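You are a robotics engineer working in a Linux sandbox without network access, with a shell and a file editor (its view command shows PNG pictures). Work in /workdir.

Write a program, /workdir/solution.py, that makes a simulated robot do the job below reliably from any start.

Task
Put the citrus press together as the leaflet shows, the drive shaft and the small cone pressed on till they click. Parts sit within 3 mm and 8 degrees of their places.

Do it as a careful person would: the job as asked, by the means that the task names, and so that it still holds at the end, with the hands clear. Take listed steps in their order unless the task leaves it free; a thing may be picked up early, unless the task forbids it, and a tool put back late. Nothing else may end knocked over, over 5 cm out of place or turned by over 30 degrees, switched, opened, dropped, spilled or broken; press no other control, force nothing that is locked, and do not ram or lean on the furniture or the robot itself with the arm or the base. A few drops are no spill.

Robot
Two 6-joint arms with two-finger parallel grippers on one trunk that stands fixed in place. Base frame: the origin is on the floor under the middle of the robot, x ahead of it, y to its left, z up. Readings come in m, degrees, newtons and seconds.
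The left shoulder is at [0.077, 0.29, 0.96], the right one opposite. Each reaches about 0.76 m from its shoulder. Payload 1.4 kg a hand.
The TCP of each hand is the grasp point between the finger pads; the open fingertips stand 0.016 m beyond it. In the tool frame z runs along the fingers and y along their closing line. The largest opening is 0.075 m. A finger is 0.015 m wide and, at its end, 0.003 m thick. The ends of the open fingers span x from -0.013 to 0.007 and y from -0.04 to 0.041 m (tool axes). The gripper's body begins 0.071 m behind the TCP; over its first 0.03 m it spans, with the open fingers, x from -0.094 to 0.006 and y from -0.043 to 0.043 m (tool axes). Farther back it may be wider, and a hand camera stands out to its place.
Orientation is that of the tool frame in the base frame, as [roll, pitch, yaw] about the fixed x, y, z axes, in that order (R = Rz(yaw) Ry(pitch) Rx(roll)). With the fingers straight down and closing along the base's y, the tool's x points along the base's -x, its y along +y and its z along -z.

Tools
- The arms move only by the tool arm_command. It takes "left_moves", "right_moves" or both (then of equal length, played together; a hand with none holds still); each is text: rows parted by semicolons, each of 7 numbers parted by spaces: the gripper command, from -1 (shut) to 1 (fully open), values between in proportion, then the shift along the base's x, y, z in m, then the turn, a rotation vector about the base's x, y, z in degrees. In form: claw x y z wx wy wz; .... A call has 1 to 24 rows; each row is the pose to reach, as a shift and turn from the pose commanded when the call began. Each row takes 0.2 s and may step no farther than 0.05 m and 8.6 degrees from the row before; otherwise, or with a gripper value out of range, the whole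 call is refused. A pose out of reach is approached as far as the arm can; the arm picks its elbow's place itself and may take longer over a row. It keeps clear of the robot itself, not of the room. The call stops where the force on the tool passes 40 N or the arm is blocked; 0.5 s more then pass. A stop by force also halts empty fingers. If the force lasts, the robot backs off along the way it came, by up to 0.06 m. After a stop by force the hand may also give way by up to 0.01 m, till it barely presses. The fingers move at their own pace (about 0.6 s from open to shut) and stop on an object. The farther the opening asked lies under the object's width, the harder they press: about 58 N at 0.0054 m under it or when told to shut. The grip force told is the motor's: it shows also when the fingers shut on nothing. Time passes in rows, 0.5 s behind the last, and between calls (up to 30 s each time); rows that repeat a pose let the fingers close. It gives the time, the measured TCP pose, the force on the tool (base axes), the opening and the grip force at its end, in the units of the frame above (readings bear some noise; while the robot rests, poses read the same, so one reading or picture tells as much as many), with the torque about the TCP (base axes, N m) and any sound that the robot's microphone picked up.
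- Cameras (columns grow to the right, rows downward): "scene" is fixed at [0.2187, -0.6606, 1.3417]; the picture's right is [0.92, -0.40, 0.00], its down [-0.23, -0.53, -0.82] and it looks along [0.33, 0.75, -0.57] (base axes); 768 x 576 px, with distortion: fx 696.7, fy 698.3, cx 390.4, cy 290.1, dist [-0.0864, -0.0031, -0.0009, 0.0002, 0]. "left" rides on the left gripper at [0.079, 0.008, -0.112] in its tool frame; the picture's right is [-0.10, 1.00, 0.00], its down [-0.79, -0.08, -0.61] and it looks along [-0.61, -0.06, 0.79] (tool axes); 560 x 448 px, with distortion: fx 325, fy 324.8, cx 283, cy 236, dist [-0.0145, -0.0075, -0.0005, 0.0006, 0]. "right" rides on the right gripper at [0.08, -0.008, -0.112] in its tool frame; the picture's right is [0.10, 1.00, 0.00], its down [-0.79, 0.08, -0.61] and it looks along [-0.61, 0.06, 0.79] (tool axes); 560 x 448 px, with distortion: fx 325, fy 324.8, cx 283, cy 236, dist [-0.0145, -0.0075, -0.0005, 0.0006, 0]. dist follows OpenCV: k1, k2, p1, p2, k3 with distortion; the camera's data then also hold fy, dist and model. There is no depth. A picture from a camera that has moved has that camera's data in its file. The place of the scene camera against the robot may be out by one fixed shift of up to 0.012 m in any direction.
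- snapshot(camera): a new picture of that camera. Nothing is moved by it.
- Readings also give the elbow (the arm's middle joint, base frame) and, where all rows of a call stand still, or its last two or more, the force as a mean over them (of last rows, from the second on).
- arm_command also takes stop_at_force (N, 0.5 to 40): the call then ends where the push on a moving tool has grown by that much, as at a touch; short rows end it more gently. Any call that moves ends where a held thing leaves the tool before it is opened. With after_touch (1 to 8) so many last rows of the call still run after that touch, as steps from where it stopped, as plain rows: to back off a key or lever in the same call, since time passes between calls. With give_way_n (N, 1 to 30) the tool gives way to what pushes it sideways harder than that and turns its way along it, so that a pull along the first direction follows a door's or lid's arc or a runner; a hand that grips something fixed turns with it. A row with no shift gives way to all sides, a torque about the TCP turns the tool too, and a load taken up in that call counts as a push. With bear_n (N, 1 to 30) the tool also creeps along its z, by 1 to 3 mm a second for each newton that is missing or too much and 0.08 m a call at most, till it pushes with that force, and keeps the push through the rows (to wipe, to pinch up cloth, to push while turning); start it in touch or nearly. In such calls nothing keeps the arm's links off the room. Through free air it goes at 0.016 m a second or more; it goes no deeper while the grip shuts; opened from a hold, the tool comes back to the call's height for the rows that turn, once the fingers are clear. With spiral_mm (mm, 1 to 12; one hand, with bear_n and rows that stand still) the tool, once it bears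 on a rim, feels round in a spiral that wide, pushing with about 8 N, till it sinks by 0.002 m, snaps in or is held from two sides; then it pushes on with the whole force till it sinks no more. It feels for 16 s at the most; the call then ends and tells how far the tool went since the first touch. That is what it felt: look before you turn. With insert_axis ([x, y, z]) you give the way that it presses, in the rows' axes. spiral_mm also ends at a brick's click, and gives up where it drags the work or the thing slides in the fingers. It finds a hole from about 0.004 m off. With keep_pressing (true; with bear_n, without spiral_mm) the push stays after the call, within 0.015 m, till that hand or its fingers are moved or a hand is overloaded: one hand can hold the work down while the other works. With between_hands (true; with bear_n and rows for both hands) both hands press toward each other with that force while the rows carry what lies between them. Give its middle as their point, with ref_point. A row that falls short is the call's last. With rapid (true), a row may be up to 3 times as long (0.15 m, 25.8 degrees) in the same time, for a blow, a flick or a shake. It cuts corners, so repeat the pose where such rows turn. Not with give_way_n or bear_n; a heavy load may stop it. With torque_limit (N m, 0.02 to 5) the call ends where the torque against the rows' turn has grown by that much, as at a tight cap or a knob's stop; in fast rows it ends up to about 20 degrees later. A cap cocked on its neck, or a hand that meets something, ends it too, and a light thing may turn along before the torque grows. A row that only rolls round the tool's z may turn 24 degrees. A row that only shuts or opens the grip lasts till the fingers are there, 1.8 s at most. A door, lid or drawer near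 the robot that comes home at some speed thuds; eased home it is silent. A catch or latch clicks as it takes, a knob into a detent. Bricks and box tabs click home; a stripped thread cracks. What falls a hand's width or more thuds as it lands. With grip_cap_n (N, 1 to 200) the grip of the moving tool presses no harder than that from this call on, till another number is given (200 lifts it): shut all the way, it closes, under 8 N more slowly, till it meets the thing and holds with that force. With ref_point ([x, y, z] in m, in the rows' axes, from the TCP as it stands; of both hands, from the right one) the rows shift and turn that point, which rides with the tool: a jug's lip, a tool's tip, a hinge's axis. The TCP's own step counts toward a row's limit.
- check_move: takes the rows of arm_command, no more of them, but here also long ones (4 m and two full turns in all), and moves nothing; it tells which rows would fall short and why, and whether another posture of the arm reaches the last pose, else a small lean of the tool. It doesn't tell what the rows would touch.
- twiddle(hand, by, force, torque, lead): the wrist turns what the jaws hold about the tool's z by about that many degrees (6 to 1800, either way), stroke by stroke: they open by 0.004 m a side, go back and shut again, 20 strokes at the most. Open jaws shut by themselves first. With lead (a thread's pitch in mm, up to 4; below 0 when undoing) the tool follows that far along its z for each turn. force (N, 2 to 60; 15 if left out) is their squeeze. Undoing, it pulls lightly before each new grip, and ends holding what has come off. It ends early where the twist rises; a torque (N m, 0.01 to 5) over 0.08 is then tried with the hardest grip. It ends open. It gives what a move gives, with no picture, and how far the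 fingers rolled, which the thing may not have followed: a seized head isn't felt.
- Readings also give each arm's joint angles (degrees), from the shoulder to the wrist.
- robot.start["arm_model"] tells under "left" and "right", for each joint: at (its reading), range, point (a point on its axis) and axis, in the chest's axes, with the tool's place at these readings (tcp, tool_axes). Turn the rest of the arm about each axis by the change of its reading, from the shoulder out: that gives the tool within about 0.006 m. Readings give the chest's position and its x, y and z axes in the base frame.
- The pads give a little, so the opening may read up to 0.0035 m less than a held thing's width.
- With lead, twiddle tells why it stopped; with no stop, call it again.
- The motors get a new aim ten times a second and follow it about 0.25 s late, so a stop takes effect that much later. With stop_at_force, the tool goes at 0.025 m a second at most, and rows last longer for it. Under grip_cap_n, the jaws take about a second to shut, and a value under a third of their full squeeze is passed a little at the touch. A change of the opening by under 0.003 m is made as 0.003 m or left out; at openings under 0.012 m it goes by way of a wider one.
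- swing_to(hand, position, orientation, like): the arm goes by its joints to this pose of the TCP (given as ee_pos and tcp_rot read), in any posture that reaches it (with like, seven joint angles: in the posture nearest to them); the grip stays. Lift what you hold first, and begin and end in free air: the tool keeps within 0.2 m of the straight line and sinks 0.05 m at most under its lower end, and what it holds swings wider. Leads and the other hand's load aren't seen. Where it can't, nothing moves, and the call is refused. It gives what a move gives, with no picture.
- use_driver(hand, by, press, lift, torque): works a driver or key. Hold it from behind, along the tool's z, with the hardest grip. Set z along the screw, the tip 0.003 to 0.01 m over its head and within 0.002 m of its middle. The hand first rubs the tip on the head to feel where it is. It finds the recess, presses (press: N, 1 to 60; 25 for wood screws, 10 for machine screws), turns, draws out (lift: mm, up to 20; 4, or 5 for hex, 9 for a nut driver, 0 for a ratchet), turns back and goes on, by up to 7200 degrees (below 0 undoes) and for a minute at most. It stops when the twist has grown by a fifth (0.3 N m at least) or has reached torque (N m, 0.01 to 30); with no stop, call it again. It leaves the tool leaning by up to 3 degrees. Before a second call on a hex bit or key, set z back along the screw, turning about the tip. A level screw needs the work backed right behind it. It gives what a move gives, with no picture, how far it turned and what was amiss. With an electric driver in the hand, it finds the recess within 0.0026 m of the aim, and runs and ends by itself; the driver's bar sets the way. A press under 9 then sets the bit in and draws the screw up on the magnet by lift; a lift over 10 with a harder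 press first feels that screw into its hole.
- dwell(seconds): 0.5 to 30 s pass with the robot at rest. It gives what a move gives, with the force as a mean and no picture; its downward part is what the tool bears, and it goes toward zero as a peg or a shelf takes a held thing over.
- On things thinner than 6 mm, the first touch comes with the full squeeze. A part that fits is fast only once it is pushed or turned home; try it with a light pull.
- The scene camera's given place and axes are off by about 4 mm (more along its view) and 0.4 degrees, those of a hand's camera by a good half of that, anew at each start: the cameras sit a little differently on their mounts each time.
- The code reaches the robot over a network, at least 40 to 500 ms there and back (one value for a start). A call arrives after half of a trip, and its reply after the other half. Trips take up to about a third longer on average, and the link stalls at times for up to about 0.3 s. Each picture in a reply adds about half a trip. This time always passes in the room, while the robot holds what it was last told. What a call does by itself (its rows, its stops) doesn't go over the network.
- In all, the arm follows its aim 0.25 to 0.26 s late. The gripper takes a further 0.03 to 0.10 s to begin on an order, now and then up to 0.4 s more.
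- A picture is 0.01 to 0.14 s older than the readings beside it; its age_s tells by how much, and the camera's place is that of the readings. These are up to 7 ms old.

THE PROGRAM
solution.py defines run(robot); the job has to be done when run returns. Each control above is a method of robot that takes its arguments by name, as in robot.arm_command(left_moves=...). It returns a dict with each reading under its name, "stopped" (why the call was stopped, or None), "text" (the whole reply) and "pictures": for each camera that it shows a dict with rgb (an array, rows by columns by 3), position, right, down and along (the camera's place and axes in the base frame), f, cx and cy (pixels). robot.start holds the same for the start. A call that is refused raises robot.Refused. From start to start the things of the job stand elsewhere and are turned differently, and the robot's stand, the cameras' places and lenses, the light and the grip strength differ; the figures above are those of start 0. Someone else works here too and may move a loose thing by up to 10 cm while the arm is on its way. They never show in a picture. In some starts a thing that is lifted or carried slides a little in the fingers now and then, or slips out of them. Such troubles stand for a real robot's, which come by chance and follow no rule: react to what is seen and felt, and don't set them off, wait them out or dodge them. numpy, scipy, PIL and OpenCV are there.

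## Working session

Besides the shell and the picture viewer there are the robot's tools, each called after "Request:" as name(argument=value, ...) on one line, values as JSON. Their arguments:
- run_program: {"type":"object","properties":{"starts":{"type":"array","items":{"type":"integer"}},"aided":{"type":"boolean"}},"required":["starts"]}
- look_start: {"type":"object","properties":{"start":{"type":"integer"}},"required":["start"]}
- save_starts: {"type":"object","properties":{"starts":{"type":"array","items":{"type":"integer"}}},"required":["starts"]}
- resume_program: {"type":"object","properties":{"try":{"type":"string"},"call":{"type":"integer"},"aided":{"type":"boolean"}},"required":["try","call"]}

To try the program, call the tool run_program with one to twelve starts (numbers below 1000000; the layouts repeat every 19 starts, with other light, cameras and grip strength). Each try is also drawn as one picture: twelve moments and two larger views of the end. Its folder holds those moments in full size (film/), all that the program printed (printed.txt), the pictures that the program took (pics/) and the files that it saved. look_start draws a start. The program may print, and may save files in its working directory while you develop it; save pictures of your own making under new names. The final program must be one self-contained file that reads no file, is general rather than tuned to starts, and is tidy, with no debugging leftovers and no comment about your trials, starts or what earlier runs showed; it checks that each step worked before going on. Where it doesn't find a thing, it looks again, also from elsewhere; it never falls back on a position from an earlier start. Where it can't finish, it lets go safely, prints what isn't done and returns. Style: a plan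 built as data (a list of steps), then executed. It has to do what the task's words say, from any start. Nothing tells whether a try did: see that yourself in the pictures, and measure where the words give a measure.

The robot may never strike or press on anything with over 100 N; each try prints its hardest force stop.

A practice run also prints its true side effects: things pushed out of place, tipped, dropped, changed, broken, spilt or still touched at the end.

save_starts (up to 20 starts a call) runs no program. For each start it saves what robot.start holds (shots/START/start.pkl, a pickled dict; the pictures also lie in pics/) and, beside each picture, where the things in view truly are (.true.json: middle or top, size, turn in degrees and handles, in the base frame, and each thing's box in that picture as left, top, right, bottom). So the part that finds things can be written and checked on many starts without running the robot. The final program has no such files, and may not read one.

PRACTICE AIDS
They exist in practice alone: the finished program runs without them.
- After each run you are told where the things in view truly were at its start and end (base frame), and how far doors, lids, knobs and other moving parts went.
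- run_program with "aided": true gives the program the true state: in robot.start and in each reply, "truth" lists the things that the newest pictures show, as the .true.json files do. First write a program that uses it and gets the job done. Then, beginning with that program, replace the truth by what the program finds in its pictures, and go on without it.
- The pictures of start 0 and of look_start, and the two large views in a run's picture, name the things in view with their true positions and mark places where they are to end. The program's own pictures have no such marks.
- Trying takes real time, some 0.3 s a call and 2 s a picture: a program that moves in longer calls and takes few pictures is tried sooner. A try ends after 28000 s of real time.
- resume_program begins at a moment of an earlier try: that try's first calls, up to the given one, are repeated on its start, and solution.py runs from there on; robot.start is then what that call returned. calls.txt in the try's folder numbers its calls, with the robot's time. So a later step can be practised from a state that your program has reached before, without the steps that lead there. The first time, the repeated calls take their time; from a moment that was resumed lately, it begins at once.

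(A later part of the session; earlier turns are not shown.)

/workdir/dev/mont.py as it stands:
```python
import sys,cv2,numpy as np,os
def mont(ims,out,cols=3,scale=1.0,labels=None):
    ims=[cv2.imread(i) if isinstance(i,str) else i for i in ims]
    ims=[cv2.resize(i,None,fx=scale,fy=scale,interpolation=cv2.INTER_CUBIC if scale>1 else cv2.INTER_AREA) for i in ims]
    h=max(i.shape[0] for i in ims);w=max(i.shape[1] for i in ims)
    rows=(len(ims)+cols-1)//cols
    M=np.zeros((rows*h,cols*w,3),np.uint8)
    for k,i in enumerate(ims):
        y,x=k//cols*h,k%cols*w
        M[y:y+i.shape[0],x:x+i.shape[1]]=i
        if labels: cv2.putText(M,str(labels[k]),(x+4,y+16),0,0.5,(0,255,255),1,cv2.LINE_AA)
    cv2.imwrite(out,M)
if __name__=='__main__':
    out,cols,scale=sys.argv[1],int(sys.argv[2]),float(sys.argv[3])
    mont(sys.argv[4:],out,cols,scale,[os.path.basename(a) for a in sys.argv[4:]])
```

```bash
cd /workdir; cat dev/src/70_job.py; cat dev/hook.py
```

```text
# ---------------------------------------------------------------- the job

NEEDED = ['base', 'shaft holder'] + [step.part for step in PLAN]
SWEEP = [(0.42, 0), (0.3, -0.13), (0.3, 0.08), (0.55, -0.15), (0.55, 0.08)]
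HOVER = 14 * MM
ATTEMPTS = 7


@dataclass
class Target:
    """Where a held part is to go: a pose in a frame (None for the room), and the close fits on the way down."""
    frame: str
    local: np.ndarray
    gates: tuple = ()
    clicks: bool = False


def viewing_pose(target, distance, yaw, slant):
    """The TCP pose from which the hand's camera sees the target at that distance and slant from the vertical."""
    sight = carry(turn(Z, yaw) @ turn(Y, -slant), -Z)
    return hand_pose(target - distance * sight, yaw, slant - 20) @ pose((-0.079, 0, 0.112))


class Job:
    def __init__(self, robot):
        self.rig = Rig(robot)
        self.done = []
        self.step = None
        self.failed = []            # (hand, yaw) of the grips on this step's part that came to nothing
        self.heading_known = True
        self.origin = None          # where this step's part was taken from

    def where(self, name, frame=None):
        return self.rig.belief.where(name, frame)

    def top(self):
        """The height of the press as it stands."""
        return max(self.where(name)[2, 3] + SHAPES[name].height for name in ['base'] + self.done)

    def park(self, hand):
        goal = joints_for(hand, hand_pose((0.25, 0.45 * SIDE[hand], 0.97), 30 * SIDE[hand], 10))
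        if np.abs(goal - self.rig.belief.joints[hand]).max() > 5:
            self.rig.travel(hand, goal)

    # ------------------------------------------------------------ finding things

    def missing(self):
        return [name for name in NEEDED if not self.rig.belief.knows(name) and name not in self.done]

    def perches(self, name):
        """Where a thing may be other than on the table."""
        knows, found = self.rig.belief.knows, []
        if name == 'drive shaft' and knows('shaft holder'):
            found.append(('shaft holder', pose(5 * MM * Z), variance(0.7, 0.3, 0.7, 8)))
        if self.step and name == self.step.part and self.origin and knows('base'):
            heights = np.arange(self.step.seat * MM, self.top() - TABLE + 6 * MM, 9 * MM)
            found += [('base', pose(height * Z), variance(2, 4, 6, 8)) for height in heights]
        return found

    def observe(self, view, leave_out=()):
        """Takes in a picture: tracks the known things, notes those that are gone, and seeks the missing ones."""
        rig = self.rig
        seen = rig.track(view, leave_out)
        for name, quality in seen.items():
            if quality < TRACKED and rig.belief.parent.get(name, '') is None and view.bare(rig.belief, name) > 0.15:
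                seen[name] = rig.refit(view, name, LYING_LOOSE)
                if seen[name] < TRACKED and not rig.search(view, name) and view.bare(rig.belief, name) > 0.5:
                    rig.belief.forget(name)
                if name == 'shaft holder' and rig.belief.parent.get('drive shaft') == name:
                    rig.belief.forget('drive shaft')
        for name in SHARPNESS:
            wanted = name in self.missing() or name == 'yoghurt dome' and not self.step and not rig.belief.knows(name)
            if wanted and rig.search(view, name, self.perches(name)):
                seen[name] = 1.0
        for name in HEADINGS:
            if seen.get(name, 0) >= TRACKED and rig.belief.knows(name) and rig.belief.parent[name] in (None, 'shaft holder'):
                rig.vote(view, name)
        self.enclose()
        return seen

    def enclose(self):
        """Sets the bounds round the things on the table. Once the work has begun they only grow."""
        rig = self.rig
        corners = [np.reshape(rig.bounds, (2, 2)).T] * bool(self.step)
        corners += [self.where(name)[:2, 3] + SHAPES[name].radius * np.array([[-1], [1]])
                    for name in NEEDED if rig.belief.parent.get(name, '') is None]
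        if corners:
            (near, right), (far, left) = np.vstack(corners).min(0), np.vstack(corners).max(0)
            rig.bounds = near, far, right, left

    def view_from(self, hand, target):
        """Takes a hand's camera to a free place from which it sees the target, and looks."""
        rig = self.rig
        self.park(OTHER[hand])
        space = rig.space(hand)
        for yaw, slant in ((yaw, slant) for yaw in (65, 50, 35, 80) for slant in (42, 35, 50, 28)):
            joints = rig.belief.reading_for(hand, viewing_pose(target, 0.31, -SIDE[hand] * yaw, slant))
            if joint_room(joints) > 6 and space.slack(joints, FULL_OPENING) > 25 * MM:
                rig.travel(hand, joints)
                return self.observe(rig.look(hand))
        return {}

    def seek(self):
        """Looks from one place after another till nothing is missing."""
        busy = self.step and self.rig.holder(self.step.part)
        for spot, hand in ((spot, hand) for spot in SWEEP for hand in SIDE if hand != busy):
            if self.missing():
                self.view_from(hand, np.r_[spot, TABLE + 0.04])
            if self.missing():
                self.observe(self.rig.look('scene'))

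    def survey(self):
        for camera in ('scene', 'left', 'right'):
            self.observe(View(camera, self.rig.robot.start['pictures'][camera]))
        if not self.rig.belief.knows('base'):
            self.seek()
        for hand in SIDE:
            if self.rig.belief.knows('base'):
                self.view_from(hand, self.where('base')[:3, 3] + 0.04 * Z)

    # ------------------------------------------------------------ taking a part

    def seat(self, spin=0):
        return Target('base', pose(self.step.seat * MM * Z, spin * DEG * Z), self.step.gates, self.step.clicks)

    def goal(self, target):
        return upright(self.where(target.frame) @ target.local)

    def headroom(self, target):
        """How far over the target a part hangs free."""
        if target.frame == 'base':
            return self.top() - self.goal(target)[2, 3] + HOVER
        return LIFT if target.frame else 2 * HOVER

    def site(self, target):
        return Site(self.rig.belief, self.rig.bounds, self.step, self.goal(target), self.headroom(target))

    def present_place(self):
        frame = self.rig.belief.parent[self.step.part]
        return Target(frame, self.where(self.step.part, frame), (17,) if frame == 'shaft holder' else ())

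    def sight(self, hand, expected):
        """Looks at the part that the hand is about to take."""
        part = self.step.part
        seen = self.observe(self.rig.look(hand))
        if not self.rig.belief.knows(part) or any(self.rig.miss(part, expected)[[0, 2]] > (25, 25)):
            raise Trouble('it is not where it was')
        if seen.get(part, TRACKED) < 0.7 * TRACKED:
            self.rig.belief.forget(part)
            raise Trouble('it does not look as it should')

    def pick(self, move):
        rig, step, hand = self.rig, self.step, move.hand
        start = self.where(step.part)

        def stance(height):
            return raised(upright(self.where(step.part)) @ move.grasp, height)

        crest = self.top() if rig.belief.parent[step.part] == 'base' else 0
        over = max(crest - start[2, 3], SHAPES[step.part].height) - step.tip * MM
        self.park(OTHER[hand])
        rig.opening[hand] = open_width(step)
        rig.travel(hand, rig.belief.reading_for(hand, stance(over + 28 * MM)))
        self.sight(hand, start)
        self.failed.append((hand, heading(stance(0) @ turn(Y, 180))))
        rig.bring(hand, hand, stance(over + 14 * MM), (1.5, 5, 1.5))
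        rig.bring(hand, hand, stance(8 * MM), (3, 3, 2), 2)
        self.sight(hand, start)
        rig.bring(hand, hand, stance(0), (0.8, 0.9, 1.5))
        rig.set_fingers(hand, step.shut * MM)
        if abs(rig.belief.opening[hand] / MM + 1.5 - step.width) > 3.5:
            raise Trouble('the fingers missed it')
        place = self.present_place()
        self.origin = place if place.frame != 'base' else self.origin
        rig.votes.pop(step.part, None)
        rig.belief.grip(step.part, hand)
        if place.frame:
            rig.belief.loosen(place.frame, variance(1.5, 0, 0, 0))
            if not rig.thread(hand, step.part, self.goal(place), (self.headroom(place) - 10 * MM) / MM):
                raise Trouble('it is stuck')
        rig.rise(hand, 15 * MM if place.frame else LIFT)
        self.watch()

    def fetch(self):
        """Gets the part into a hand, in a grip from which it can go to its seat."""
        rig, step = self.rig, self.step
        for _ in range(4):
            self.seek()
            if not (rig.belief.knows(step.part) and rig.belief.knows('base')):
                raise Trouble('it or the base is nowhere to be seen')
            lift = max(LIFT, self.headroom(self.present_place()))
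            move = next_move(rig.belief, rig.bounds, step, self.site(self.seat()), lift, self.heading_known, self.failed)
            if move is None:
                raise Trouble('no grip takes it to its seat')
            self.pick(move)
            if move.stop is None:
                return
            self.put(Target(None, move.stop))
            self.failed = []
        raise Trouble('it is still not in a good grip')

    def watch(self):
        """Looks at the held part and what lies round it. Gives the quality with which each thing was seen."""
        rig, step = self.rig, self.step
        hand, belief = rig.holder(step.part), rig.belief
        squashed = step.shut and rig.reading[hand + '_gripper_force'] < 4
        if not squashed:
            belief.loosen(step.part, belief.sliding(step.part, 0.4, 0.8))
        view = rig.look(hand)
        seen = self.observe(view, [step.part] * bool(squashed))
        quality = view.fit(rig.belief, step.part)[1] if squashed else seen.get(step.part)
        if (quality or 0) < 0.85 * TRACKED:
            quality = rig.refit(view, step.part, rig.belief.sliding(step.part, 4, 10))
        empty = rig.belief.opening[hand] < (step.width - 6) * MM
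        if empty or quality < TRACKED and step.shut and view.colour_fit(rig.belief, step.part) < 0.3:
            rig.belief.forget(step.part)
            raise Trouble('it slipped out of the fingers')
        return seen

    def inspect(self):
        """Shows the part's underside to the other hand's camera, to learn the socket's heading."""
        rig, part = self.rig, self.step.part
        hand = rig.holder(part)
        other, side = OTHER[hand], SIDE[hand]
        rig.travel(hand, rig.belief.reading_for(hand, hand_pose((0.37, 0.05 * side, 1.04), -65 * side, 76)))
        self.watch()
        for distance in (0.24, 0.28):
            tcp = hand_pose((0, 0, 0), 75 * side, 70)
            tcp[:3, 3] = self.where(part)[:3, 3] - carry(tcp @ rig.belief.local[other + ' lens'], distance * Z)
            rig.travel(other, rig.belief.reading_for(other, tcp))
            view = rig.look(other)
            spin = view.socket_heading(rig.belief, part) if rig.track(view).get(part, 0) >= TRACKED else None
            if spin is not None:
                rig.belief.respin(part, spin)
                self.heading_known = True
                return self.park(other)
        self.park(other)
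        raise Trouble('its socket cannot be made out')

    # ------------------------------------------------------------ placing a part

    def easiest(self, target, spins):
        """The target, turned by that one of the spins at which the present grip does best; None if none will do."""
        hand = self.rig.holder(self.step.part)
        site, grasp = self.site(target), self.where(hand, self.step.part)
        cost, spin = min((site.cost(hand, turn(Z, spin) @ grasp, -1.5 * MM), spin) for spin in spins)
        return replace(target, local=target.local @ turn(Z, spin)) if cost < np.inf else None

    def aim(self, target):
        """Looks at the held part and at what it is to go on."""
        seen = self.watch()
        marks = ['base'] + self.done if target.frame == 'base' else [target.frame] * bool(target.frame)
        if marks and max(seen.get(name, 0) for name in marks) < TRACKED:
            self.rig.belief.forget(target.frame)
            raise Trouble(f'the {target.frame} is not where it was')

    def pass_gate(self, target, gate):
        rig, part = self.rig, self.step.part
        hand = rig.holder(part)
        rig.thread(hand, part, self.goal(target), gate + 7)
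        self.aim(target)
        rig.bring(hand, part, raised(self.goal(target), (gate + 4) * MM), (0.6, 1.5, 1.2), 5)
        if rig.thread(hand, part, self.goal(target), gate - 4):
            return
        rig.press(hand, 4, spiral_mm=3)
        rig.ease(hand)
        if rig.miss(part, self.goal(target))[1] > gate - 3:
            raise Trouble('it does not find its way in')

    def push_home(self, target):
        """Presses harder and harder till the part clicks, or sits if it has no catch."""
        rig, part = self.rig, self.step.part
        hand = rig.holder(part)
        rig.thread(hand, part, self.goal(target), 3)
        for force in (6, 12, 18, 24, 30) if target.clicks else (3, 7, 12):
            rig.press(hand, force)
            home = rig.clicked if target.clicks else rig.miss(part, self.goal(target))[1] < 1.5
            if home:
                break
        rig.ease(hand)
        if target.frame:
            rig.belief.loosen(target.frame, variance(1, 0, 0, 0.5))
        if not home and not target.clicks:
            self.watch()
            home = rig.miss(part, self.goal(target))[1] < 2.5
        if not home:
            raise Trouble('it does not go home')

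    def put(self, target):
        """Carries the held part to the target, seats it and lets go."""
        rig, step = self.rig, self.step
        hand = rig.holder(step.part)
        self.park(OTHER[hand])
        hover = raised(self.goal(target), self.headroom(target))
        rig.travel(hand, rig.belief.reading_for(hand, hover @ self.where(hand, step.part)))
        self.aim(target)
        if np.linalg.norm(self.goal(target)[:2, 3] - hover[:2, 3]) > 25 * MM:
            raise Trouble(f'the {target.frame} is not where it was')
        rig.bring(hand, step.part, raised(self.goal(target), self.headroom(target)), (2, 5, 2), 3)
        rig.clicked = False
        for gate in target.gates:
            self.pass_gate(target, gate)
        self.push_home(target)
        spin = heading(inverse(self.goal(target)) @ self.where(step.part))
        rig.set_fingers(hand, open_width(step))
        doubt = variance(0.5, 2, 2, 3) if target.frame else variance(2.5, 0.2, 0.1, 3)
        rig.belief.put(step.part, target.frame, target.local @ turn(Z, spin), doubt)
        self.withdraw(hand)

    def withdraw(self, hand):
        """Lifts a hand, with its load, clear of what it stands at."""
        rig, tcp = self.rig, self.where(hand)
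        lowest = min([tcp[2, 3] - 18 * MM] + [self.where(name)[2, 3] for name in NEEDED if rig.holder(name) == hand])
        tops = [self.where(name)[2, 3] + SHAPES[name].height for name in rig.belief.things() if not rig.holder(name)
                and np.linalg.norm(self.where(name)[:2, 3] - tcp[:2, 3]) < SHAPES[name].radius + 50 * MM]
        rig.rise(hand, max(tops + [TABLE + 50 * MM]) + 25 * MM - lowest)

    def seated(self):
        """Whether the part is believed to sit in its place."""
        step = self.step
        if self.rig.belief.parent.get(step.part) != 'base':
            return False
        T = self.where(step.part, 'base')
        askew = abs(wrap(heading(T), step.period)) if step.period > TURN else 0
        return np.hypot(*T[:2, 3]) < 2.5 * MM and abs(T[2, 3] / MM - step.seat) < 2.5 and tilt(T) < 5 and askew < 6

    def check(self, hand):
        """Looks whether the part sits, if need be from elsewhere too."""
        rig, part = self.rig, self.step.part
        seen = self.observe(rig.look(hand))
        for viewer in (OTHER[hand], hand):
            if seen.get(part, 0) >= TRACKED and self.seated():
                return
            if rig.belief.knows(part):
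                seen = self.view_from(viewer, self.where(part)[:3, 3])
        if seen.get(part, 0) < TRACKED:
            rig.belief.forget(part)
        if not self.seated():
            raise Trouble('it does not sit in its place')

    def set_aside(self):
        """Sets the held part down where it was taken from, or on a free spot."""
        rig = self.rig
        spots = [Target(None, spot) for spot in free_spots(rig.belief, rig.bounds, self.step.part)]
        for target in [self.origin] + spots:
            if target.frame is None or rig.belief.knows(target.frame):
                target = self.easiest(target, YAWS[self.site(target).roomy()] if target.frame is None else YAWS)
                if target:
                    return self.put(target)
        raise Trouble('there is no place to set it down')

    def mount(self):
        """Puts the held part in its seat and checks it."""
        step = self.step
        hand = self.rig.holder(step.part)
        self.seek()
        if not self.rig.belief.knows('base'):
            raise Trouble('the base is nowhere to be seen')
        if step.socket:
            self.inspect()
        target = self.easiest(self.seat(), range(0, 360, step.period))
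        if target is None:
            self.set_aside()
            raise Trouble('it needs another grip')
        self.put(target)
        self.check(hand)

    # ------------------------------------------------------------ working through the plan

    def recover(self):
        """After trouble, gets both hands free of whatever they touch."""
        rig = self.rig
        for hand in SIDE:
            if self.where(hand)[2, 3] < TABLE + 0.2:
                rig.ease(hand)
                if rig.holder(self.step.part) != hand:
                    rig.set_fingers(hand, open_width(self.step))
                self.withdraw(hand)
        if rig.holder(self.step.part):
            self.watch()

    def carry_out(self, step):
        """Works at one step till it is seen to be done. Gives whether it is."""
        self.step, self.failed, self.origin, self.heading_known = step, [], None, not step.socket
        for attempt in range(ATTEMPTS):
            try:
                if attempt:
                    self.recover()
                    self.seek()
                if step.clicks or not self.seated():
                    if not self.rig.holder(step.part):
                        self.fetch()
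                    self.mount()
                self.done.append(step.part)
                return True
            except Trouble as trouble:
                print(f'{step.part}: {trouble}')
        return False

    def finish(self):
        """Sets down what is still held, and clears both hands."""
        if self.step and self.rig.holder(self.step.part):
            with suppress(Trouble):
                self.recover()
            with suppress(Trouble):
                if self.rig.holder(self.step.part):
                    self.set_aside()
        for hand in SIDE:
            with suppress(Trouble):
                self.park(hand)


def run(robot):
    job = Job(robot)
    with suppress(Trouble):
        job.survey()
    for step in PLAN:
        if not job.carry_out(step):
            break
    job.finish()
    left = [step.part for step in PLAN if step.part not in job.done]
    print('Not done: ' + ', '.join(left) if left else 'The citrus press is together.')


# ---- development hook
import pickle as _pk, time as _time, traceback as _tb
np.set_printoptions(precision=1, suppress=True, linewidth=200)
LOG = []; VIEWS = []; _T0 = _time.time()
_STD = ('t:', 'left_', 'right_', 'chest', 'left joints allow', 'right joints allow')
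class Proxy:
    def __init__(s, r): s.r = r; s.start = r.start; s.Refused = r.Refused; LOG.append(('start', {}, r.start))
    def __getattr__(s, name):
        def call(**kw):
            out = getattr(s.r, name)(**kw); LOG.append((name, kw, out))
            if name != 'snapshot':
                extra = [l for l in out['text'].split('\n') if not l.startswith(_STD)]
                opt = {k: v for k, v in kw.items() if not k.endswith('_moves') and k != 'insert_axis'}
                h = 'left' if 'left_moves' in kw else 'right'
                if extra or opt: say(h[0], opt, 'F', out[h + '_wrist_force'], 'w', out[h + '_grip_width'], out[h + '_gripper_force'], extra or '')
            return out
        return call
def say(*a): print('#%d' % (len(LOG) - 1), *a, flush=True)
def short(n): return n.split()[-1][:3] + n[0]
def _wrap(cls, name, after=None, before=None):
    f = getattr(cls, name)
    def g(s, *a, **k):
        if before: before(s, *a, **k)
        r = f(s, *a, **k)
        if after: after(s, r, *a, **k)
        return r
    setattr(cls, name, g)
_track = Rig.track
def _t(s, view, *a, **k):
    before = s.belief.copy(); seen = _track(s, view, *a, **k)
    VIEWS.append((len(LOG) - 1, view.camera, view.data, before, s.belief.copy()))
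    say(' v%d' % (len(VIEWS) - 1), view.camera[0], ' '.join('%s %.2f(%.1f)' % (short(n), q, 1000 * np.linalg.norm(s.belief.where(n, view.lens)[:3, 3] - before.where(n, view.lens)[:3, 3])) for n, q in seen.items()))
    return seen
Rig.track = _t
def rel(job, a, b):
    if not job.rig.belief.knows(a) or (b and not job.rig.belief.knows(b)): return '?'
    T = job.where(a, b); return '%s in %s: %s tilt %.1f head %.1f' % (short(a), b, T[:3, 3] * 1000, tilt(T), heading(T))
def inhand(job):
    p = job.step.part; h = job.rig.holder(p); T = job.where(p, h)
    return 'in hand %s lean %.1f w %.1f f %.1f' % (T[:3, 3] * 1000, np.arctan2(-T[0, 2], -T[2, 2]) / DEG, job.rig.belief.opening[h] * 1000, job.rig.reading[h + '_gripper_force'])
_wrap(Rig, 'search', lambda s, r, view, name, *a: (r or len(VIEWS) > 3) and say('  search', view.camera[0], name, r and (s.belief.parent[name], s.belief.where(name)[:3, 3] * 1000)))
_wrap(Rig, 'refit', lambda s, r, view, name, *a: say('  refit', name, '%.2f' % r))
_wrap(Rig, 'thread', lambda s, r, hand, name, goal, h: say('  thread', h, r, s.miss(name, goal)))
_wrap(Job, 'watch', lambda s, r: say('  ', inhand(s)))
_wrap(Job, 'pick', before=lambda s, m: say('PICK', s.step.part, m.hand, 'cost %.1f' % m.cost, 'yaw %d lean %d' % (heading(s.where(s.step.part) @ m.grasp @ turn(Y, 180)), 180 - tilt(m.grasp)), 'stop', None if m.stop is None else (m.stop[:2, 3] * 1000, round(heading(m.stop)))))
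_wrap(Job, 'push_home', lambda s, r, t: say('  home', s.rig.miss(s.step.part, s.goal(t))))
_wrap(Job, 'inspect', lambda s, r: say('  socket', rel(s, s.step.part, s.rig.holder(s.step.part))))
_wrap(Job, 'survey', lambda s, r: (say('SURVEY', np.array(s.rig.bounds) * 1000, rel(s, 'base', None), s.missing()), checkpoint(s, 'survey')))
_wrap(Job, 'carry_out', lambda s, r, step: (say('DONE' if r else 'FAILED', rel(s, step.part, 'base'), 't %.0f real %.0f' % (s.rig.reading['t'], _time.time() - _T0)), checkpoint(s, short(step.part))))
def dump():
    _pk.dump((LOG, [(i, c, d, x.__dict__, y.__dict__) for i, c, d, x, y in VIEWS]), open('log.pkl', 'wb'))
def checkpoint(job, tag):
    r = job.rig; n = max(i for i, l in enumerate(LOG) if l[0] != 'snapshot')
    _pk.dump((r.belief.__dict__, {k: v for k, v in r.__dict__.items() if k not in ('robot', 'belief')}, job.done), open('cp_%s_%d.pkl' % (tag, n), 'wb'))
def restore(robot, path):
    b, rd, done = _pk.load(open(path, 'rb')); job = Job.__new__(Job); job.done = done; job.step = None
    r = job.rig = Rig.__new__(Rig); r.belief = Belief(); r.belief.__dict__ = b; r.__dict__.update(rd); r.robot = robot; return job
_run = run
def run(robot):
    try: _run(Proxy(robot))
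    except Exception: _tb.print_exc(file=__import__('sys').stdout)
    finally: dump()
```

```bash
cd /workdir; ls runs/ runs/010_start0 | head -60; cat runs/010_start0/printed.txt | cut -c1-260 | head -260
```

```text
runs/:
002_start17
003_start2
004_start12
005_start10
006_start2
007_start7
008_start2
009_start2
010_start0
010_start2

runs/010_start0:
calls.txt
cp_conl_327.pkl
cp_cons_292.pkl
cp_covd_533.pkl
cp_jugj_171.pkl
cp_rins_100.pkl
cp_shad_52.pkl
cp_strs_208.pkl
cp_survey_5.pkl
cp_wipw_244.pkl
film
film.png
log.pkl
pics
printed.txt
solution.py
#0  v0 s 
#0   search s base (None, array([605.9, -60.7, 740. ]))
#0   search s strainer (None, array([ 638.5, -198.8,  740. ]))
#0   search s large cone (None, array([ 361. , -129.7,  740. ]))
#0   search s seal ring (None, array([ 406. , -212.5,  740. ]))
#0   search s small cone (None, array([495.9, -51.2, 740. ]))
#0   search s wiper (None, array([489.1,  48.1, 740. ]))
#0   search s shaft holder (None, array([412.8, 136.3, 740. ]))
#0   search s drive shaft ('shaft holder', array([412.8, 136.4, 745. ]))
#0   search s dust cover (None, array([ 508.7, -194.9,  740.1]))
#0   search s jug (None, array([636.7,  81.8, 740. ]))
#0   search s yoghurt dome (None, array([598.2, 261.3, 740. ]))
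#0  v1 l covd 0.82(18.3) wipw 0.84(14.6) hols 1.12(13.5) conl 0.98(16.9) rins 0.96(18.4) shad 1.19(13.7) jugj 0.91(14.6) cons 0.87(16.1) basb 0.94(16.5) domy 0.96(12.1)
#0  v2 r strs 0.85(52.8) basb 0.99(53.2) covd 1.17(47.4) hols 1.02(46.7) rins 0.99(44.2) conl 1.00(42.4) wipw 0.92(49.0) shad 1.11(46.4) cons 0.96(47.9) domy 1.09(61.3)
#3  v3 l basb 1.04(8.2) strs 0.93(9.7) covd 0.85(9.0) cons 0.99(7.7) jugj 0.99(7.8) rins 0.90(9.3)
#6  v4 r basb 1.08(12.2) strs 1.13(11.6) wipw 1.03(13.4) cons 1.03(12.8) jugj 0.86(12.9) hols 1.04(14.6) shad 0.98(14.5) domy 0.72(14.2) covd 1.22(11.9)
#6 SURVEY [ 333.8  691.7 -250.5  159.6] basb in None: [606.9 -62.  740.2] tilt 0.1 head -90.4 []
#6 PICK drive shaft right cost 2.4 yaw 32 lean 36 stop None
#8  v5 r jugj 0.90(5.5) shad 1.07(5.5) wipw 1.26(4.5) domy 0.81(7.6) hols 0.99(5.5)
#12  v6 r hols 1.06(2.7) wipw 1.23(2.7) jugj 0.93(3.7) shad 0.97(2.6) domy 0.71(4.2)
#22   thread 34.99999999999999 True [ 1.2 36.1  0.3]
#24  v7 r hols 1.11(1.5) wipw 1.26(1.1) jugj 0.94(1.3) shad 1.11(0.8) domy 0.90(1.7)
#24    in hand [20.6  0.1 39.3] lean 36.5 w 16.6 f 57.8
#28  v8 r basb 1.09(5.0) jugj 1.01(5.3) shad 1.01(0.1) strs 0.97(5.3) domy 0.78(5.3) wipw 1.27(4.6)
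#28    in hand [20.6  0.  39.3] lean 36.5 w 16.6 f 58.3
#31   thread 21 True [ 0.6 20.2  0.2]
#32  v9 r basb 1.06(1.4) jugj 0.99(1.5) strs 0.96(1.4) shad 1.08(0.0) domy 0.81(1.5) wipw 1.46(1.4)
#32    in hand [20.6  0.  39.3] lean 36.6 w 16.6 f 58.2
#40   thread 10 True [ 1.5 11.   0.6]
#42   thread 3 True [1.7 2.6 0.4]
#43 r {'bear_n': 6} F [0.1, 0.3, 6.2] w 0.0166 58.1 
#44 r {'bear_n': 12} F [-2.8, -1.7, 11.5] w 0.0166 57.7 
#45 r {'bear_n': 18} F [-8.7, -4.6, 16.0] w 0.0166 58.1 
#46 r {'bear_n': 24} F [-13.5, -5.5, 22.2] w 0.0166 58.0 ['heard: snap']
#50   home [ 4.7 -1.8  1.8]
#53  v10 r basb 1.17(2.7) jugj 1.09(2.8) shad 1.20(2.2) domy 0.77(2.6)
#53 DONE shad in base: [-0.3  0.5 49.5] tilt 0.1 head 89.5 t 106 real 147
#53 PICK seal ring right cost 2.9 yaw 14 lean 36 stop None
#56  v11 r covd 0.68(7.1) rins 0.84(6.9) strs 0.45(7.5) basb 0.80(6.7) conl 0.75(6.4) wipw 0.93(6.2) cons 0.96(6.5) jugj 0.71(6.6) domy 0.92(5.9)
#59  v12 r rins 0.85(0.8) strs 0.48(0.8) cons 0.93(0.8) conl 0.78(0.9) covd 0.67(0.7) basb 0.44(0.8) wipw 0.94(0.8) jugj 0.72(0.8) domy 0.75(0.8)
#63  v13 r strs 0.51(0.4) covd 0.76(0.3) basb 0.85(0.5) wipw 0.92(0.3) conl 0.86(0.1) cons 0.99(0.3) jugj 0.73(0.5) domy 0.90(0.6)
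#63    in hand [ 6.5  0.  18.5] lean 35.9 w 27.8 f 0.9
#66  v14 r jugj 0.79(11.0) shad 1.02(10.6) strs 0.91(10.5) domy 0.54(11.2) basb 1.17(10.5)
#66    in hand [ 6.5 -0.  18.6] lean 35.9 w 27.8 f 0.6
#71   thread 98 True [ 0.7 94.8  0.1]
#72  v15 r basb 1.10(2.7) jugj 1.13(2.8) strs 1.04(2.7) shad 1.03(2.8) domy 0.73(3.1)
#72    in hand [ 6.5 -0.  18.6] lean 35.9 w 27.8 f 1.2
#78   thread 87 True [ 1.5 84.4  0.2]
#81   thread 73.3 True [ 1.  73.9  0.2]
#82  v16 r basb 1.13(2.1) strs 1.03(2.2) jugj 1.14(2.0) rins 0.76(1.7) shad 0.92(2.2) domy 0.76(1.9)
#82    in hand [ 5.5  0.1 19.9] lean 34.8 w 28.5 f 4.3
#89   thread 62.3 True [ 1.3 63.1  0.1]
#96   thread 3 True [4.2 3.6 0.9]
#97 r {'bear_n': 3} F [-0.3, 0.1, 4.2] w 0.0285 3.2 
#98   home [ 4.7 -2.6  1.1]
#101  v17 r basb 1.21(3.3) jugj 1.21(3.5) strs 1.12(3.5) shad 1.00(3.3) rins 1.05(3.0) domy 0.77(3.4)
#101 DONE rins in base: [ 0.1  0.1 49. ] tilt 0.7 head 89.6 t 181 real 262
#101 PICK jug left cost 7.3 yaw -9 lean 36 stop (array([404.,   4.]), -75)
#105  v18 l jugj 1.05(4.5) basb 0.91(5.4) rins 0.78(4.4) domy 0.95(4.4)
#110  v19 l jugj 1.07(1.1) basb 0.86(1.0) domy 0.86(1.0)
#117  v20 l jugj 0.95(0.5) basb 1.13(0.4) rins 0.76(0.6) domy 0.91(1.2)
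#117    in hand [20.4 -0.  37.6] lean 35.8 w 36.5 f 58.2
#122  v21 l jugj 0.82(0.2) conl 0.58(4.6) cons 1.04(4.9) covd 0.82(5.2)
#122   refit large cone 0.07
#122   search l large cone False
#122    in hand [20.4 -0.2 37.5] lean 35.7 w 36.5 f 57.9
#127   thread 3 True [0.9 2.  0.2]
#128 l {'bear_n': 3} F [-2.3, -0.1, 3.8] w 0.0365 57.9 
#129   home [0.8 1.3 0.3]
#131 PICK jug right cost 2.8 yaw 45 lean 43 stop None
#135  v22 r basb 0.98(5.5) jugj 0.97(5.3) wipw 0.94(5.1) hols 1.09(5.2) cons 1.04(5.1) domy 0.88(5.4) rins 0.69(5.7) shad 0.79(5.7)
#135   refit jug 0.91
#140  v23 r jugj 0.74(1.0) basb 0.94(0.9) hols 0.98(0.9) wipw 0.66(0.9) cons 0.86(0.9) shad 1.16(0.9) rins 0.56(0.9) domy 0.77(0.8)
#140   refit jug 0.86
#144  v24 r jugj 0.83(0.9) wipw 0.64(0.9) hols 1.00(0.9) basb 0.97(0.9) cons 1.04(0.9) domy 0.73(1.2) rins 0.78(0.9) shad 0.92(0.9)
#144    in hand [24.4 -0.  35.4] lean 43.0 w 36.5 f 57.6
#148  v25 r jugj 0.79(0.1) basb 1.25(3.0) shad 0.81(2.9) domy 0.77(3.1)
#148    in hand [24.5 -0.1 35.4] lean 43.2 w 36.5 f 58.1
#158   thread 17.5 True [ 1.3 16.1  0.2]
#159  v26 r basb 0.88(1.0) jugj 0.75(0.1) rins 0.43(1.1) shad 0.99(1.1) strs 0.91(0.8) domy 0.80(1.5)
#159    in hand [24.5 -0.2 35.4] lean 43.2 w 36.5 f 58.9
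#166   thread 6.5 True [0.5 6.1 0.4]
#167   thread 3 True [0.4 0.6 0.4]
#168 r {'bear_n': 3} F [-7.7, -2.9, 5.0] w 0.0365 57.7 
#169   home [0.9 0.5 0.2]
#172  v27 r basb 0.77(0.7) shad 1.15(0.7) jugj 0.90(1.3) domy 0.80(1.3)
#172 DONE jugj in base: [-0.8  0.4 50.4] tilt 0.4 head -3.7 t 310 real 427
#172 PICK strainer right cost 2.8 yaw 29 lean 43 stop None
#175  v28 r strs 0.96(1.3) basb 0.68(1.1) rins 0.40(1.1) jugj 0.77(1.1) shad 0.78(1.1) covd 1.09(1.3) domy 0.27(1.7)
#178  v29 r strs 0.78(0.6) basb 0.73(0.6) covd 0.90(0.6) rins 0.07(0.6) shad 0.33(0.6) jugj 0.61(0.6)
#185  v30 r strs 0.86(0.3) basb 0.61(0.6) jugj 0.80(0.5) rins 0.34(0.5) shad 0.68(0.4) covd 0.93(0.4) domy 0.50(0.7)
#185    in hand [ 8.3  0.2 20. ] lean 43.2 w 25.9 f 57.9
#189  v31 r strs 0.87(0.3) basb 0.70(3.1) shad 1.13(3.0) jugj 0.88(3.1) domy 0.97(4.1)
#189    in hand [ 8.4  0.  19.9] lean 43.2 w 25.9 f 57.9
#192   thread 53 True [ 0.2 51.   0.2]
#193  v32 r strs 0.84(0.1) basb 0.71(0.7) jugj 0.90(0.5) rins 0.34(0.6) shad 1.09(0.6) domy 0.92(0.4)
#193    in hand [ 8.5  0.  19.8] lean 43.2 w 25.9 f 57.8
#195   thread 42 True [ 1.4 41.   0.5]
#198   thread 28.7 True [ 1.  26.5  0.2]
#199  v33 r strs 0.84(0.2) basb 0.73(0.7) jugj 0.87(0.7) rins 0.23(0.7) shad 0.78(0.7) domy 0.90(0.6)
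#199    in hand [ 8.6 -0.  19.7] lean 43.2 w 25.9 f 58.1
#202   thread 17.7 True [ 0.6 16.6  0.3]
#204   thread 3 True [0.4 3.9 0.2]
#205 r {'bear_n': 3} F [0.4, 0.7, 4.4] w 0.0259 58.5 
#206   home [0.6 0.5 0.2]
#209  v34 r strs 0.93(1.5) shad 0.90(1.1) basb 0.49(1.3) jugj 0.47(1.1) domy 1.00(1.2)
#209 DONE strs in base: [ 0.2  0.6 94.8] tilt 0.6 head 74.9 t 364 real 505
#209 PICK wiper right cost 2.8 yaw 37 lean 43 stop None
#212  v35 r wipw 1.13(2.6) basb 0.77(1.9) hols 1.15(2.5) strs 0.83(2.1) domy 0.92(2.4) jugj 1.22(2.0) cons 0.73(2.6)
#215  v36 r wipw 0.99(0.7) basb 0.78(0.8) hols 1.11(0.7) cons 0.86(0.7) strs 0.62(0.8) domy 0.88(0.7) jugj 1.05(0.8)
#220  v37 r wipw 1.08(0.3) basb 0.68(2.3) hols 1.16(2.1) strs 0.83(2.2) domy 0.90(2.6) cons 0.79(2.0) jugj 1.20(2.3) rins 0.33(2.3)
#220    in hand [18.   0.1 29. ] lean 43.3 w 22.7 f 57.8
#224  v38 r strs 0.97(2.4) wipw 1.04(0.1) shad 1.01(2.5) domy 0.86(4.5)
#224    in hand [17.9  0.  29.1] lean 43.2 w 22.7 f 57.4
#230   thread 32 True [ 0.7 28.8  0.2]
#231  v39 r strs 0.83(2.8) wipw 1.03(0.2) shad 0.79(2.8) domy 0.80(3.7) rins 0.26(2.8) basb 0.58(2.9) jugj 0.71(2.8)
#231    in hand [18.1  0.1 28.9] lean 43.4 w 22.7 f 57.9
#237   thread 21 True [ 0.7 18.2  0.3]
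#240   thread 3 True [1.2 3.2 0.4]
#241 r {'bear_n': 3} F [0.6, -0.4, 3.3] w 0.0227 57.4 
#242   home [ 2.  -0.1  0.6]
#245  v40 r strs 0.93(1.4) wipw 1.01(0.8) domy 0.79(1.4) shad 0.95(1.4) basb 0.55(1.4) jugj 0.66(1.4)
#245 DONE wipw in base: [ -0.4   0.6 101. ] tilt 0.1 head 179.3 t 413 real 577
#245 PICK small cone right cost 3.2 yaw 15 lean 43 stop None
#248  v41 r basb 0.72(4.1) cons 0.93(2.8) strs 0.96(4.3) jugj 1.23(4.2) covd 0.84(2.4) rins 0.30(4.2) domy 0.81(4.8) shad 1.12(4.2) wipw 0.83(4.4)
#252  v42 r cons 0.71(0.8) basb 0.71(1.0) covd 0.85(0.7) domy 0.90(0.9) rins 0.09(1.1) jugj 0.81(1.1)
#256  v43 r basb 0.76(0.4) cons 0.87(1.2) strs 0.57(0.2) covd 0.75(0.5) jugj 0.91(0.3) domy 0.88(0.8) rins 0.22(0.3) shad 0.96(0.3)
#256    in hand [ 8.4  0.  20.3] lean 43.3 w 40.3 f 57.5
#258  v44 r cons 1.00(0.5)
#258    in hand [ 8.1  0.1 20.7] lean 43.1 w 40.3 f 58.3
#260  v45 l cons 0.97(6.8) strs 0.98(7.0) covd 1.07(9.4) shad 0.81(7.1)
#261   socket cons in right: [ 8.1  0.1 20.7] tilt 136.8 head -59.3
#263  v46 r strs 0.85(6.6) wipw 0.98(6.7) cons 0.89(0.2) domy 0.83(8.9) shad 0.69(6.5) basb 0.56(6.5) jugj 0.79(6.5)
#263    in hand [ 8.   0.1 20.9] lean 42.9 w 40.3 f 57.9
#267   thread 20 True [ 1.2 18.9  0.2]
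#268  v47 r strs 0.84(1.6) wipw 0.92(1.6) cons 0.86(0.1) domy 0.83(2.3) basb 0.62(1.6) rins 0.34(1.6) jugj 0.89(1.6) shad 0.54(1.6)
#268    in hand [ 8.   0.1 20.8] lean 43.1 w 40.3 f 58.1
#276   thread 9 True [ 2.  10.   0.9]
#279   thread 3 True [1.2 0.7 0.3]
#280 r {'bear_n': 6} F [1.5, -0.1, 4.9] w 0.0403 58.1 
#281 r {'bear_n': 12} F [-0.9, -2.9, 10.5] w 0.0403 57.9 
#282 r {'bear_n': 18} F [-5.3, -4.1, 13.6] w 0.0403 58.1 
#283 r {'bear_n': 24} F [-4.6, -1.0, 16.0] w 0.0403 57.6 
#284 r {'bear_n': 30} F [-6.3, -0.9, 22.7] w 0.041 57.9 ['heard: snap']
#290   home [37.8  2.4  9.9]
#293  v48 r wipw 0.22(2.8) domy 0.89(5.8) strs 0.81(2.8) cons 0.70(4.4)
#293 DONE cons in base: [ -0.1   1.6 128.3] tilt 0.6 head 92.4 t 494 real 749
#293 PICK large cone right cost 2.5 yaw 29 lean 43 stop None
#296  v49 r covd 0.84(4.9) basb 0.68(9.7) strs 0.93(9.9) conl 0.68(4.5) hols 1.03(5.2) cons 0.54(9.9) rins 0.29(9.8) domy 1.04(6.2) wipw 0.77(9.9) jugj 0.98(9.8) shad 0.00(9.8)
#300  v50 r conl 0.70(0.3) covd 0.88(0.4) hols 0.97(0.6) basb 0.84(0.3) strs 0.59(0.1) rins 0.33(0.2) jugj 0.38(0.2) shad 1.07(0.2) domy 0.78(0.7)
#306  v51 r covd 0.88(0.2) conl 0.86(1.1) hols 0.98(0.3) strs 0.85(0.6) basb 0.70(0.5) domy 1.06(0.7) cons 0.58(0.6) jugj 1.06(0.5) wipw 0.66(0.6)
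#306    in hand [ 7.1 -0.  18.7] lean 42.4 w 56.6 f 58.0
#310  v52 r strs 0.83(2.0) cons 0.74(1.9) conl 0.87(0.1) wipw 0.22(2.0) domy 0.79(2.3)
#310    in hand [ 7.1 -0.1 18.6] lean 42.4 w 56.6 f 58.1
#315   thread 27 True [ 0.2 26.2  0.2]
#316  v53 r conl 0.89(0.0) wipw 0.21(2.0) domy 0.85(2.1) basb 0.28(1.9) jugj 0.64(2.0) strs 0.81(1.9) cons 0.71(2.0)
#316    in hand [ 7.1 -0.1 18.6] lean 42.3 w 56.6 f 57.7
#320   thread 16 True [ 0.3 16.2  0.2]
#323   thread 3 True [2.4 2.8 0.6]
#324 r {'bear_n': 3} F [0.7, -0.9, 4.3] w 0.0566 57.8 
#325   home [ 3.8 -0.4  1.2]
#328  v54 r strs 0.77(3.4) conl 0.98(2.6) domy 0.82(4.6) wipw 0.17(3.3)
#328 DONE conl in base: [  0.    0.8 131.6] tilt 1.5 head 90.0 t 551 real 835
#328 PICK dust cover right cost 2.8 yaw 15 lean 50 stop None
#331  v55 r covd 0.89(4.1) wipw 0.65(5.6) rins 0.28(5.5) jugj 0.71(5.5) conl 0.88(5.6) cons 0.75(5.6) domy 0.65(5.3) shad 0.81(5.5) basb 0.55(5.4) strs 0.74(5.6)
#334  v56 r basb 0.60(0.6) covd 0.82(0.2) strs 1.00(0.5) rins 0.26(0.6) jugj 1.25(0.6) conl 0.74(0.5) cons 0.65(0.5) wipw 0.55(0.5) shad 0.85(0.6) domy 0.65(0.8)
#339  v57 r covd 0.84(0.2) conl 0.87(1.6) rins 0.24(1.5) wipw 0.88(1.5) jugj 0.58(1.5) cons 0.92(1.6) domy 0.70(1.4) shad 0.99(1.5) basb 0.54(1.4) strs 0.86(1.5)
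#339    in hand [67.6  0.  68.1] lean 50.0 w 20.2 f 57.9
#342  v58 r covd 0.83(0.3) domy 0.80(5.8)
#342    in hand [67.8 -0.  67.9] lean 50.1 w 20.2 f 58.2
dust cover: the base is not where it was
#343  v59 r covd 0.82(0.0) domy 0.81(0.3)
#343   search r base False
#343    in hand [67.8 -0.  67.8] lean 50.1 w 20.2 f 58.2
#347  v60 l covd 0.70(9.0)
#347   search l base False
#348  v61 s domy 0.79(0.1)
#348   search s base False
#350  v62 l 
#350   search l base False
#351  v63 s domy 0.78(0.1)
#351   search s base False
#353  v64 l hols 1.13(3.3)
#353   search l base False
#354  v65 s domy 0.79(0.1)
#354   search s base False
#356  v66 l covd 0.39(0.0)
#356   search l base False
#357  v67 s domy 0.60(0.0)
#357   search s base False
#359  v68 l hols 0.96(3.0) covd 0.44(4.2) domy 1.38(1.4)
#359   search l base False
#360  v69 s domy 0.76(0.1)
#360   search s base False
#362  v70 l covd 0.27(0.0)
#362   search l base False
#363  v71 s domy 0.74(0.0)
#363   search s base False
#365  v72 l 
#365   search l base False
#366  v73 s domy 0.82(0.0)
#366   search s base False
#368  v74 l hols 1.13(1.6)
#368   search l base False
#369  v75 s domy 0.81(0.0)
#369   search s base False
#371  v76 l covd 0.45(0.0)
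#371   search l base False
#372  v77 s domy 0.60(0.0)
#372   search s base False
#374  v78 l hols 1.01(2.6) covd 0.44(4.3) domy 1.31(0.8)
#374   search l base False
#375  v79 s domy 0.77(0.0)
#375   search s base False
dust cover: the base is nowhere to be seen
#377  v80 r covd 0.95(0.6)
#377   search r base False
#377    in hand [67.5  0.  68.3] lean 49.8 w 20.2 f 57.5
#379  v81 l covd 0.62(4.6)
#379   search l base False
#380  v82 s domy 0.80(0.0)
#380   search s base False
#382  v83 l 
#382   search l base False
#383  v84 s domy 0.81(0.0)
#383   search s base False
#385  v85 l hols 1.13(2.0)
#385   search l base False
#386  v86 s domy 0.81(0.0)
#386   search s base False
#388  v87 l covd 0.40(0.0)
#388   search l base False
#389  v88 s domy 0.36(0.0)
#389   search s base False
#391  v89 l hols 0.95(2.6) covd 0.40(4.6) domy 1.35(1.2)
#391   search l base False
#392  v90 s domy 0.78(0.0)
#392   search s base False
#394  v91 l covd 0.64(6.7)
#394   search l base False
#395  v92 s domy 0.79(0.0)
#395   search s base False
#397  v93 l 
#397   search l base False
#398  v94 s domy 0.81(0.0)
#398   search s base False
#400  v95 l hols 1.15(1.6)
#400   search l base False
#401  v96 s domy 0.81(0.0)
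#401   search s base False
#403  v97 l covd 0.44(0.0)
#403   search l base False
#404  v98 s domy 0.39(0.0)
#404   search s base False
#406  v99 l hols 0.98(2.2) covd 0.39(4.4) domy 1.33(0.9)
#406   search l base False
#407  v100 s domy 0.78(0.0)
#407   search s base False
dust cover: the base is nowhere to be seen
#409  v101 r covd 0.95(0.3)
```

```bash
cd /workdir; cat dev/dv.py dev/sv.py dev/mv.py; cat tmp/p1.py
```

```text
import sys,time,pickle,glob,json; sys.path.insert(0,'/workdir/dev')
from sol import *
from mont import mont
np.set_printoptions(precision=4, suppress=True, linewidth=200)
TN={'citrus press base':'base','juice jug':'jug','pulp strainer':'strainer','pulp wiper':'wiper','clear dome':'yoghurt dome'}
import functools
@functools.lru_cache(2)
def _log(run): return pickle.load(open(sorted(glob.glob(f'/workdir/runs/{run}*/log.pkl'))[0],'rb'))
def load(run): d=_log(run); return d[0] if isinstance(d,tuple) else d
def truth_of(lst): return {TN.get(t['name'],t['name']):t for t in lst}
def shot(s):
    st=pickle.load(open(f'/workdir/shots/{s}/start.pkl','rb')); T={}
    for f in glob.glob(f'/workdir/shots/{s}/pics/*.true.json'):
        d=json.load(open(f)); T.update(truth_of(d if isinstance(d,list) else d.get('things',d.get('truth',[]))))
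    return st,T
def draw(v,b,names=None,around=None,size=500,zoom=None,flip=True):
    names=names or b.things()+([v.camera] if v.camera in SIDE else [])
    f=-1 if v.camera in SIDE and flip else 1; h,w=v.image.shape[:2]
    if around is None: k=(zoom or 1); dim=(int(w*k),int(h*k)); c=np.array([w-1,h-1])/2
    else:
        P=v.pixel(carry(b.where(around,v.lens),SHAPES[around].skin(0.005))); lo,hi=P.min(0),P.max(0); c=(lo+hi)/2; k=zoom or size/((hi-lo).max()*1.15+14); dim=(size,size)
    k*=f; M=np.array([[k,0,dim[0]/2-k*c[0]],[0,k,dim[1]/2-k*c[1]]])
    im=cv2.warpAffine(np.ascontiguousarray(v.data['rgb'][:,:,::-1]),M,dim,flags=cv2.INTER_CUBIC)
    for n in names:
        if n=='-': continue
        o=v.outline(b,n)
        if o is None: continue
        for p in o.pixels@M[:,:2].T+M[:,2]: cv2.circle(im,tuple(np.int32(p*16)),16 if abs(k)>1.6 else 8,(255,0,255) if n not in('seal ring','wiper') else (255,255,0),-1,cv2.LINE_AA,4)
    return im
ORDER=['base','strainer','large cone','wiper','seal ring','small cone','shaft holder','drive shaft','dust cover','jug','yoghurt dome']
def frames(L,b):
    """yields views in order, following the readings in belief holder b[0]"""
    for i,(n,kw,o) in enumerate(L):
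        if 'left_ee_pos' in o:
            for h in SIDE: b[0].follow(h,read_pose(o,h),o[h+'_grip_width'])
        for c,p in o.get('pictures',{}).items(): yield i,View(c,p),truth_of(o.get('truth',[]))
def short(n): return n.split()[-1][:3]+n[0]
def true_belief(s):
    st,T=shot(s); b=first_belief(st)
    for n,t in T.items():
        if n in SHAPES:
            P=pose([*t['centre'][:2],TABLE+(0.005 if n=='drive shaft' else 0)],Z*t['yaw']*DEG)
            b.put(n,None,P@pose(-0.005*X) if n=='jug' else P,LYING_LOOSE)
    c=[(b.where(n)[:2,3],SHAPES[n].radius) for n in b.things() if n!='yoghurt dome']
    return b,(min(p[0]-r for p,r in c),max(p[0]+r for p,r in c),min(p[1]-r for p,r in c),max(p[1]+r for p,r in c))
def views(run):
    d=_log(run); V=d[1] if isinstance(d,tuple) else pickle.load(open(sorted(glob.glob(f'/workdir/runs/{run}*/views.pkl'))[0],'rb')); out=[]
    for i,c,d,x,y in V:
        a,b=Belief(),Belief(); a.__dict__,b.__dict__=x,y; out.append((i,c,d,a,b))
    return out
"""sv.py run around|- cols size view... : overlays of logged views (prefix b = belief before, r = raw)"""
from dv import *
run,around,cols,size=sys.argv[1:5]; V=views(run); ims=[]; lab=[]
for a in sys.argv[5:]:
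    i,c,d,x,y=V[int(a.lstrip('br'))]; b=x if a[0]=='b' else y
    ims.append(draw(View(c,d),b,['-'] if a[0]=='r' else None,around=None if around=='-' else around,size=int(size),zoom=float(size)/560 if around=='-' else None)); lab.append('v%s #%d'%(a,i))
mont(ims,'/workdir/tmp/a.png',int(cols),1,lab)
"""mv.py run from to: commanded vs achieved moves"""
from dv import *
np.set_printoptions(precision=1, suppress=True, linewidth=200, formatter={'float':lambda x:'%5.1f'%x})
L=load(sys.argv[1]); last=L[0][2]
for i,(n,kw,o) in enumerate(L):
    if n!='arm_command': continue
    h='left' if 'left_moves' in kw else 'right'
    if int(sys.argv[2])<=i<=int(sys.argv[3]):
        r=np.array(kw[h+'_moves'].split(';')[-1].split(),float); A,B=read_pose(last,h),read_pose(o,h)
        Rz=turn(Z,-bearing(h,A[:3,3]))[:3,:3]; qa,qb=joints_for(h,A),joints_for(h,B)
        qc=joints_for(h,pose(A[:3,3]+r[1:4],r[4:]*DEG)@pose(rotvec=rotvec(A)))
        print(i,h[0],'cmd',Rz@r[1:4]*1000,'got',Rz@(B[:3,3]-A[:3,3])*1000,'dq cmd',(qc-qa)*10,'got',(qb-qa)*10,'F',Rz@o[h+'_wrist_force'],o.get('heard',''))
    last=o
import sys; sys.path.insert(0,'dev')
from dv import *
class R: pass
for s in map(int,sys.argv[1:]):
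    b,bounds=true_belief(s); out=[]; t0=time.time(); job=Job.__new__(Job); job.rig=R(); job.rig.belief=b; job.rig.bounds=bounds; job.done=[]
    for st in PLAN:
        job.step=st; o=short(st.part)+':'
        for k in range(4):
            m=next_move(b,bounds,st,job.site(job.seat()),LIFT,not st.socket,[])
            if m is None: o+='NONE'; break
            o+='%s%d/%d %.1f'%(m.hand[0],heading(b.where(st.part)@m.grasp@turn(Y,180)),180-tilt(m.grasp)+.5,m.cost)
            if m.stop is None: break
            o+=' via(%d,%d,%d) '%(*(m.stop[:2,3]*1000),heading(m.stop)); b.put(st.part,None,m.stop,LYING_LOOSE)
        out.append(o); b.put(st.part,'base',pose(st.seat*MM*Z),LYING_LOOSE); job.done.append(st.part)
    print(s,'%.0fs'%(time.time()-t0),' | '.join(out),flush=True)
```

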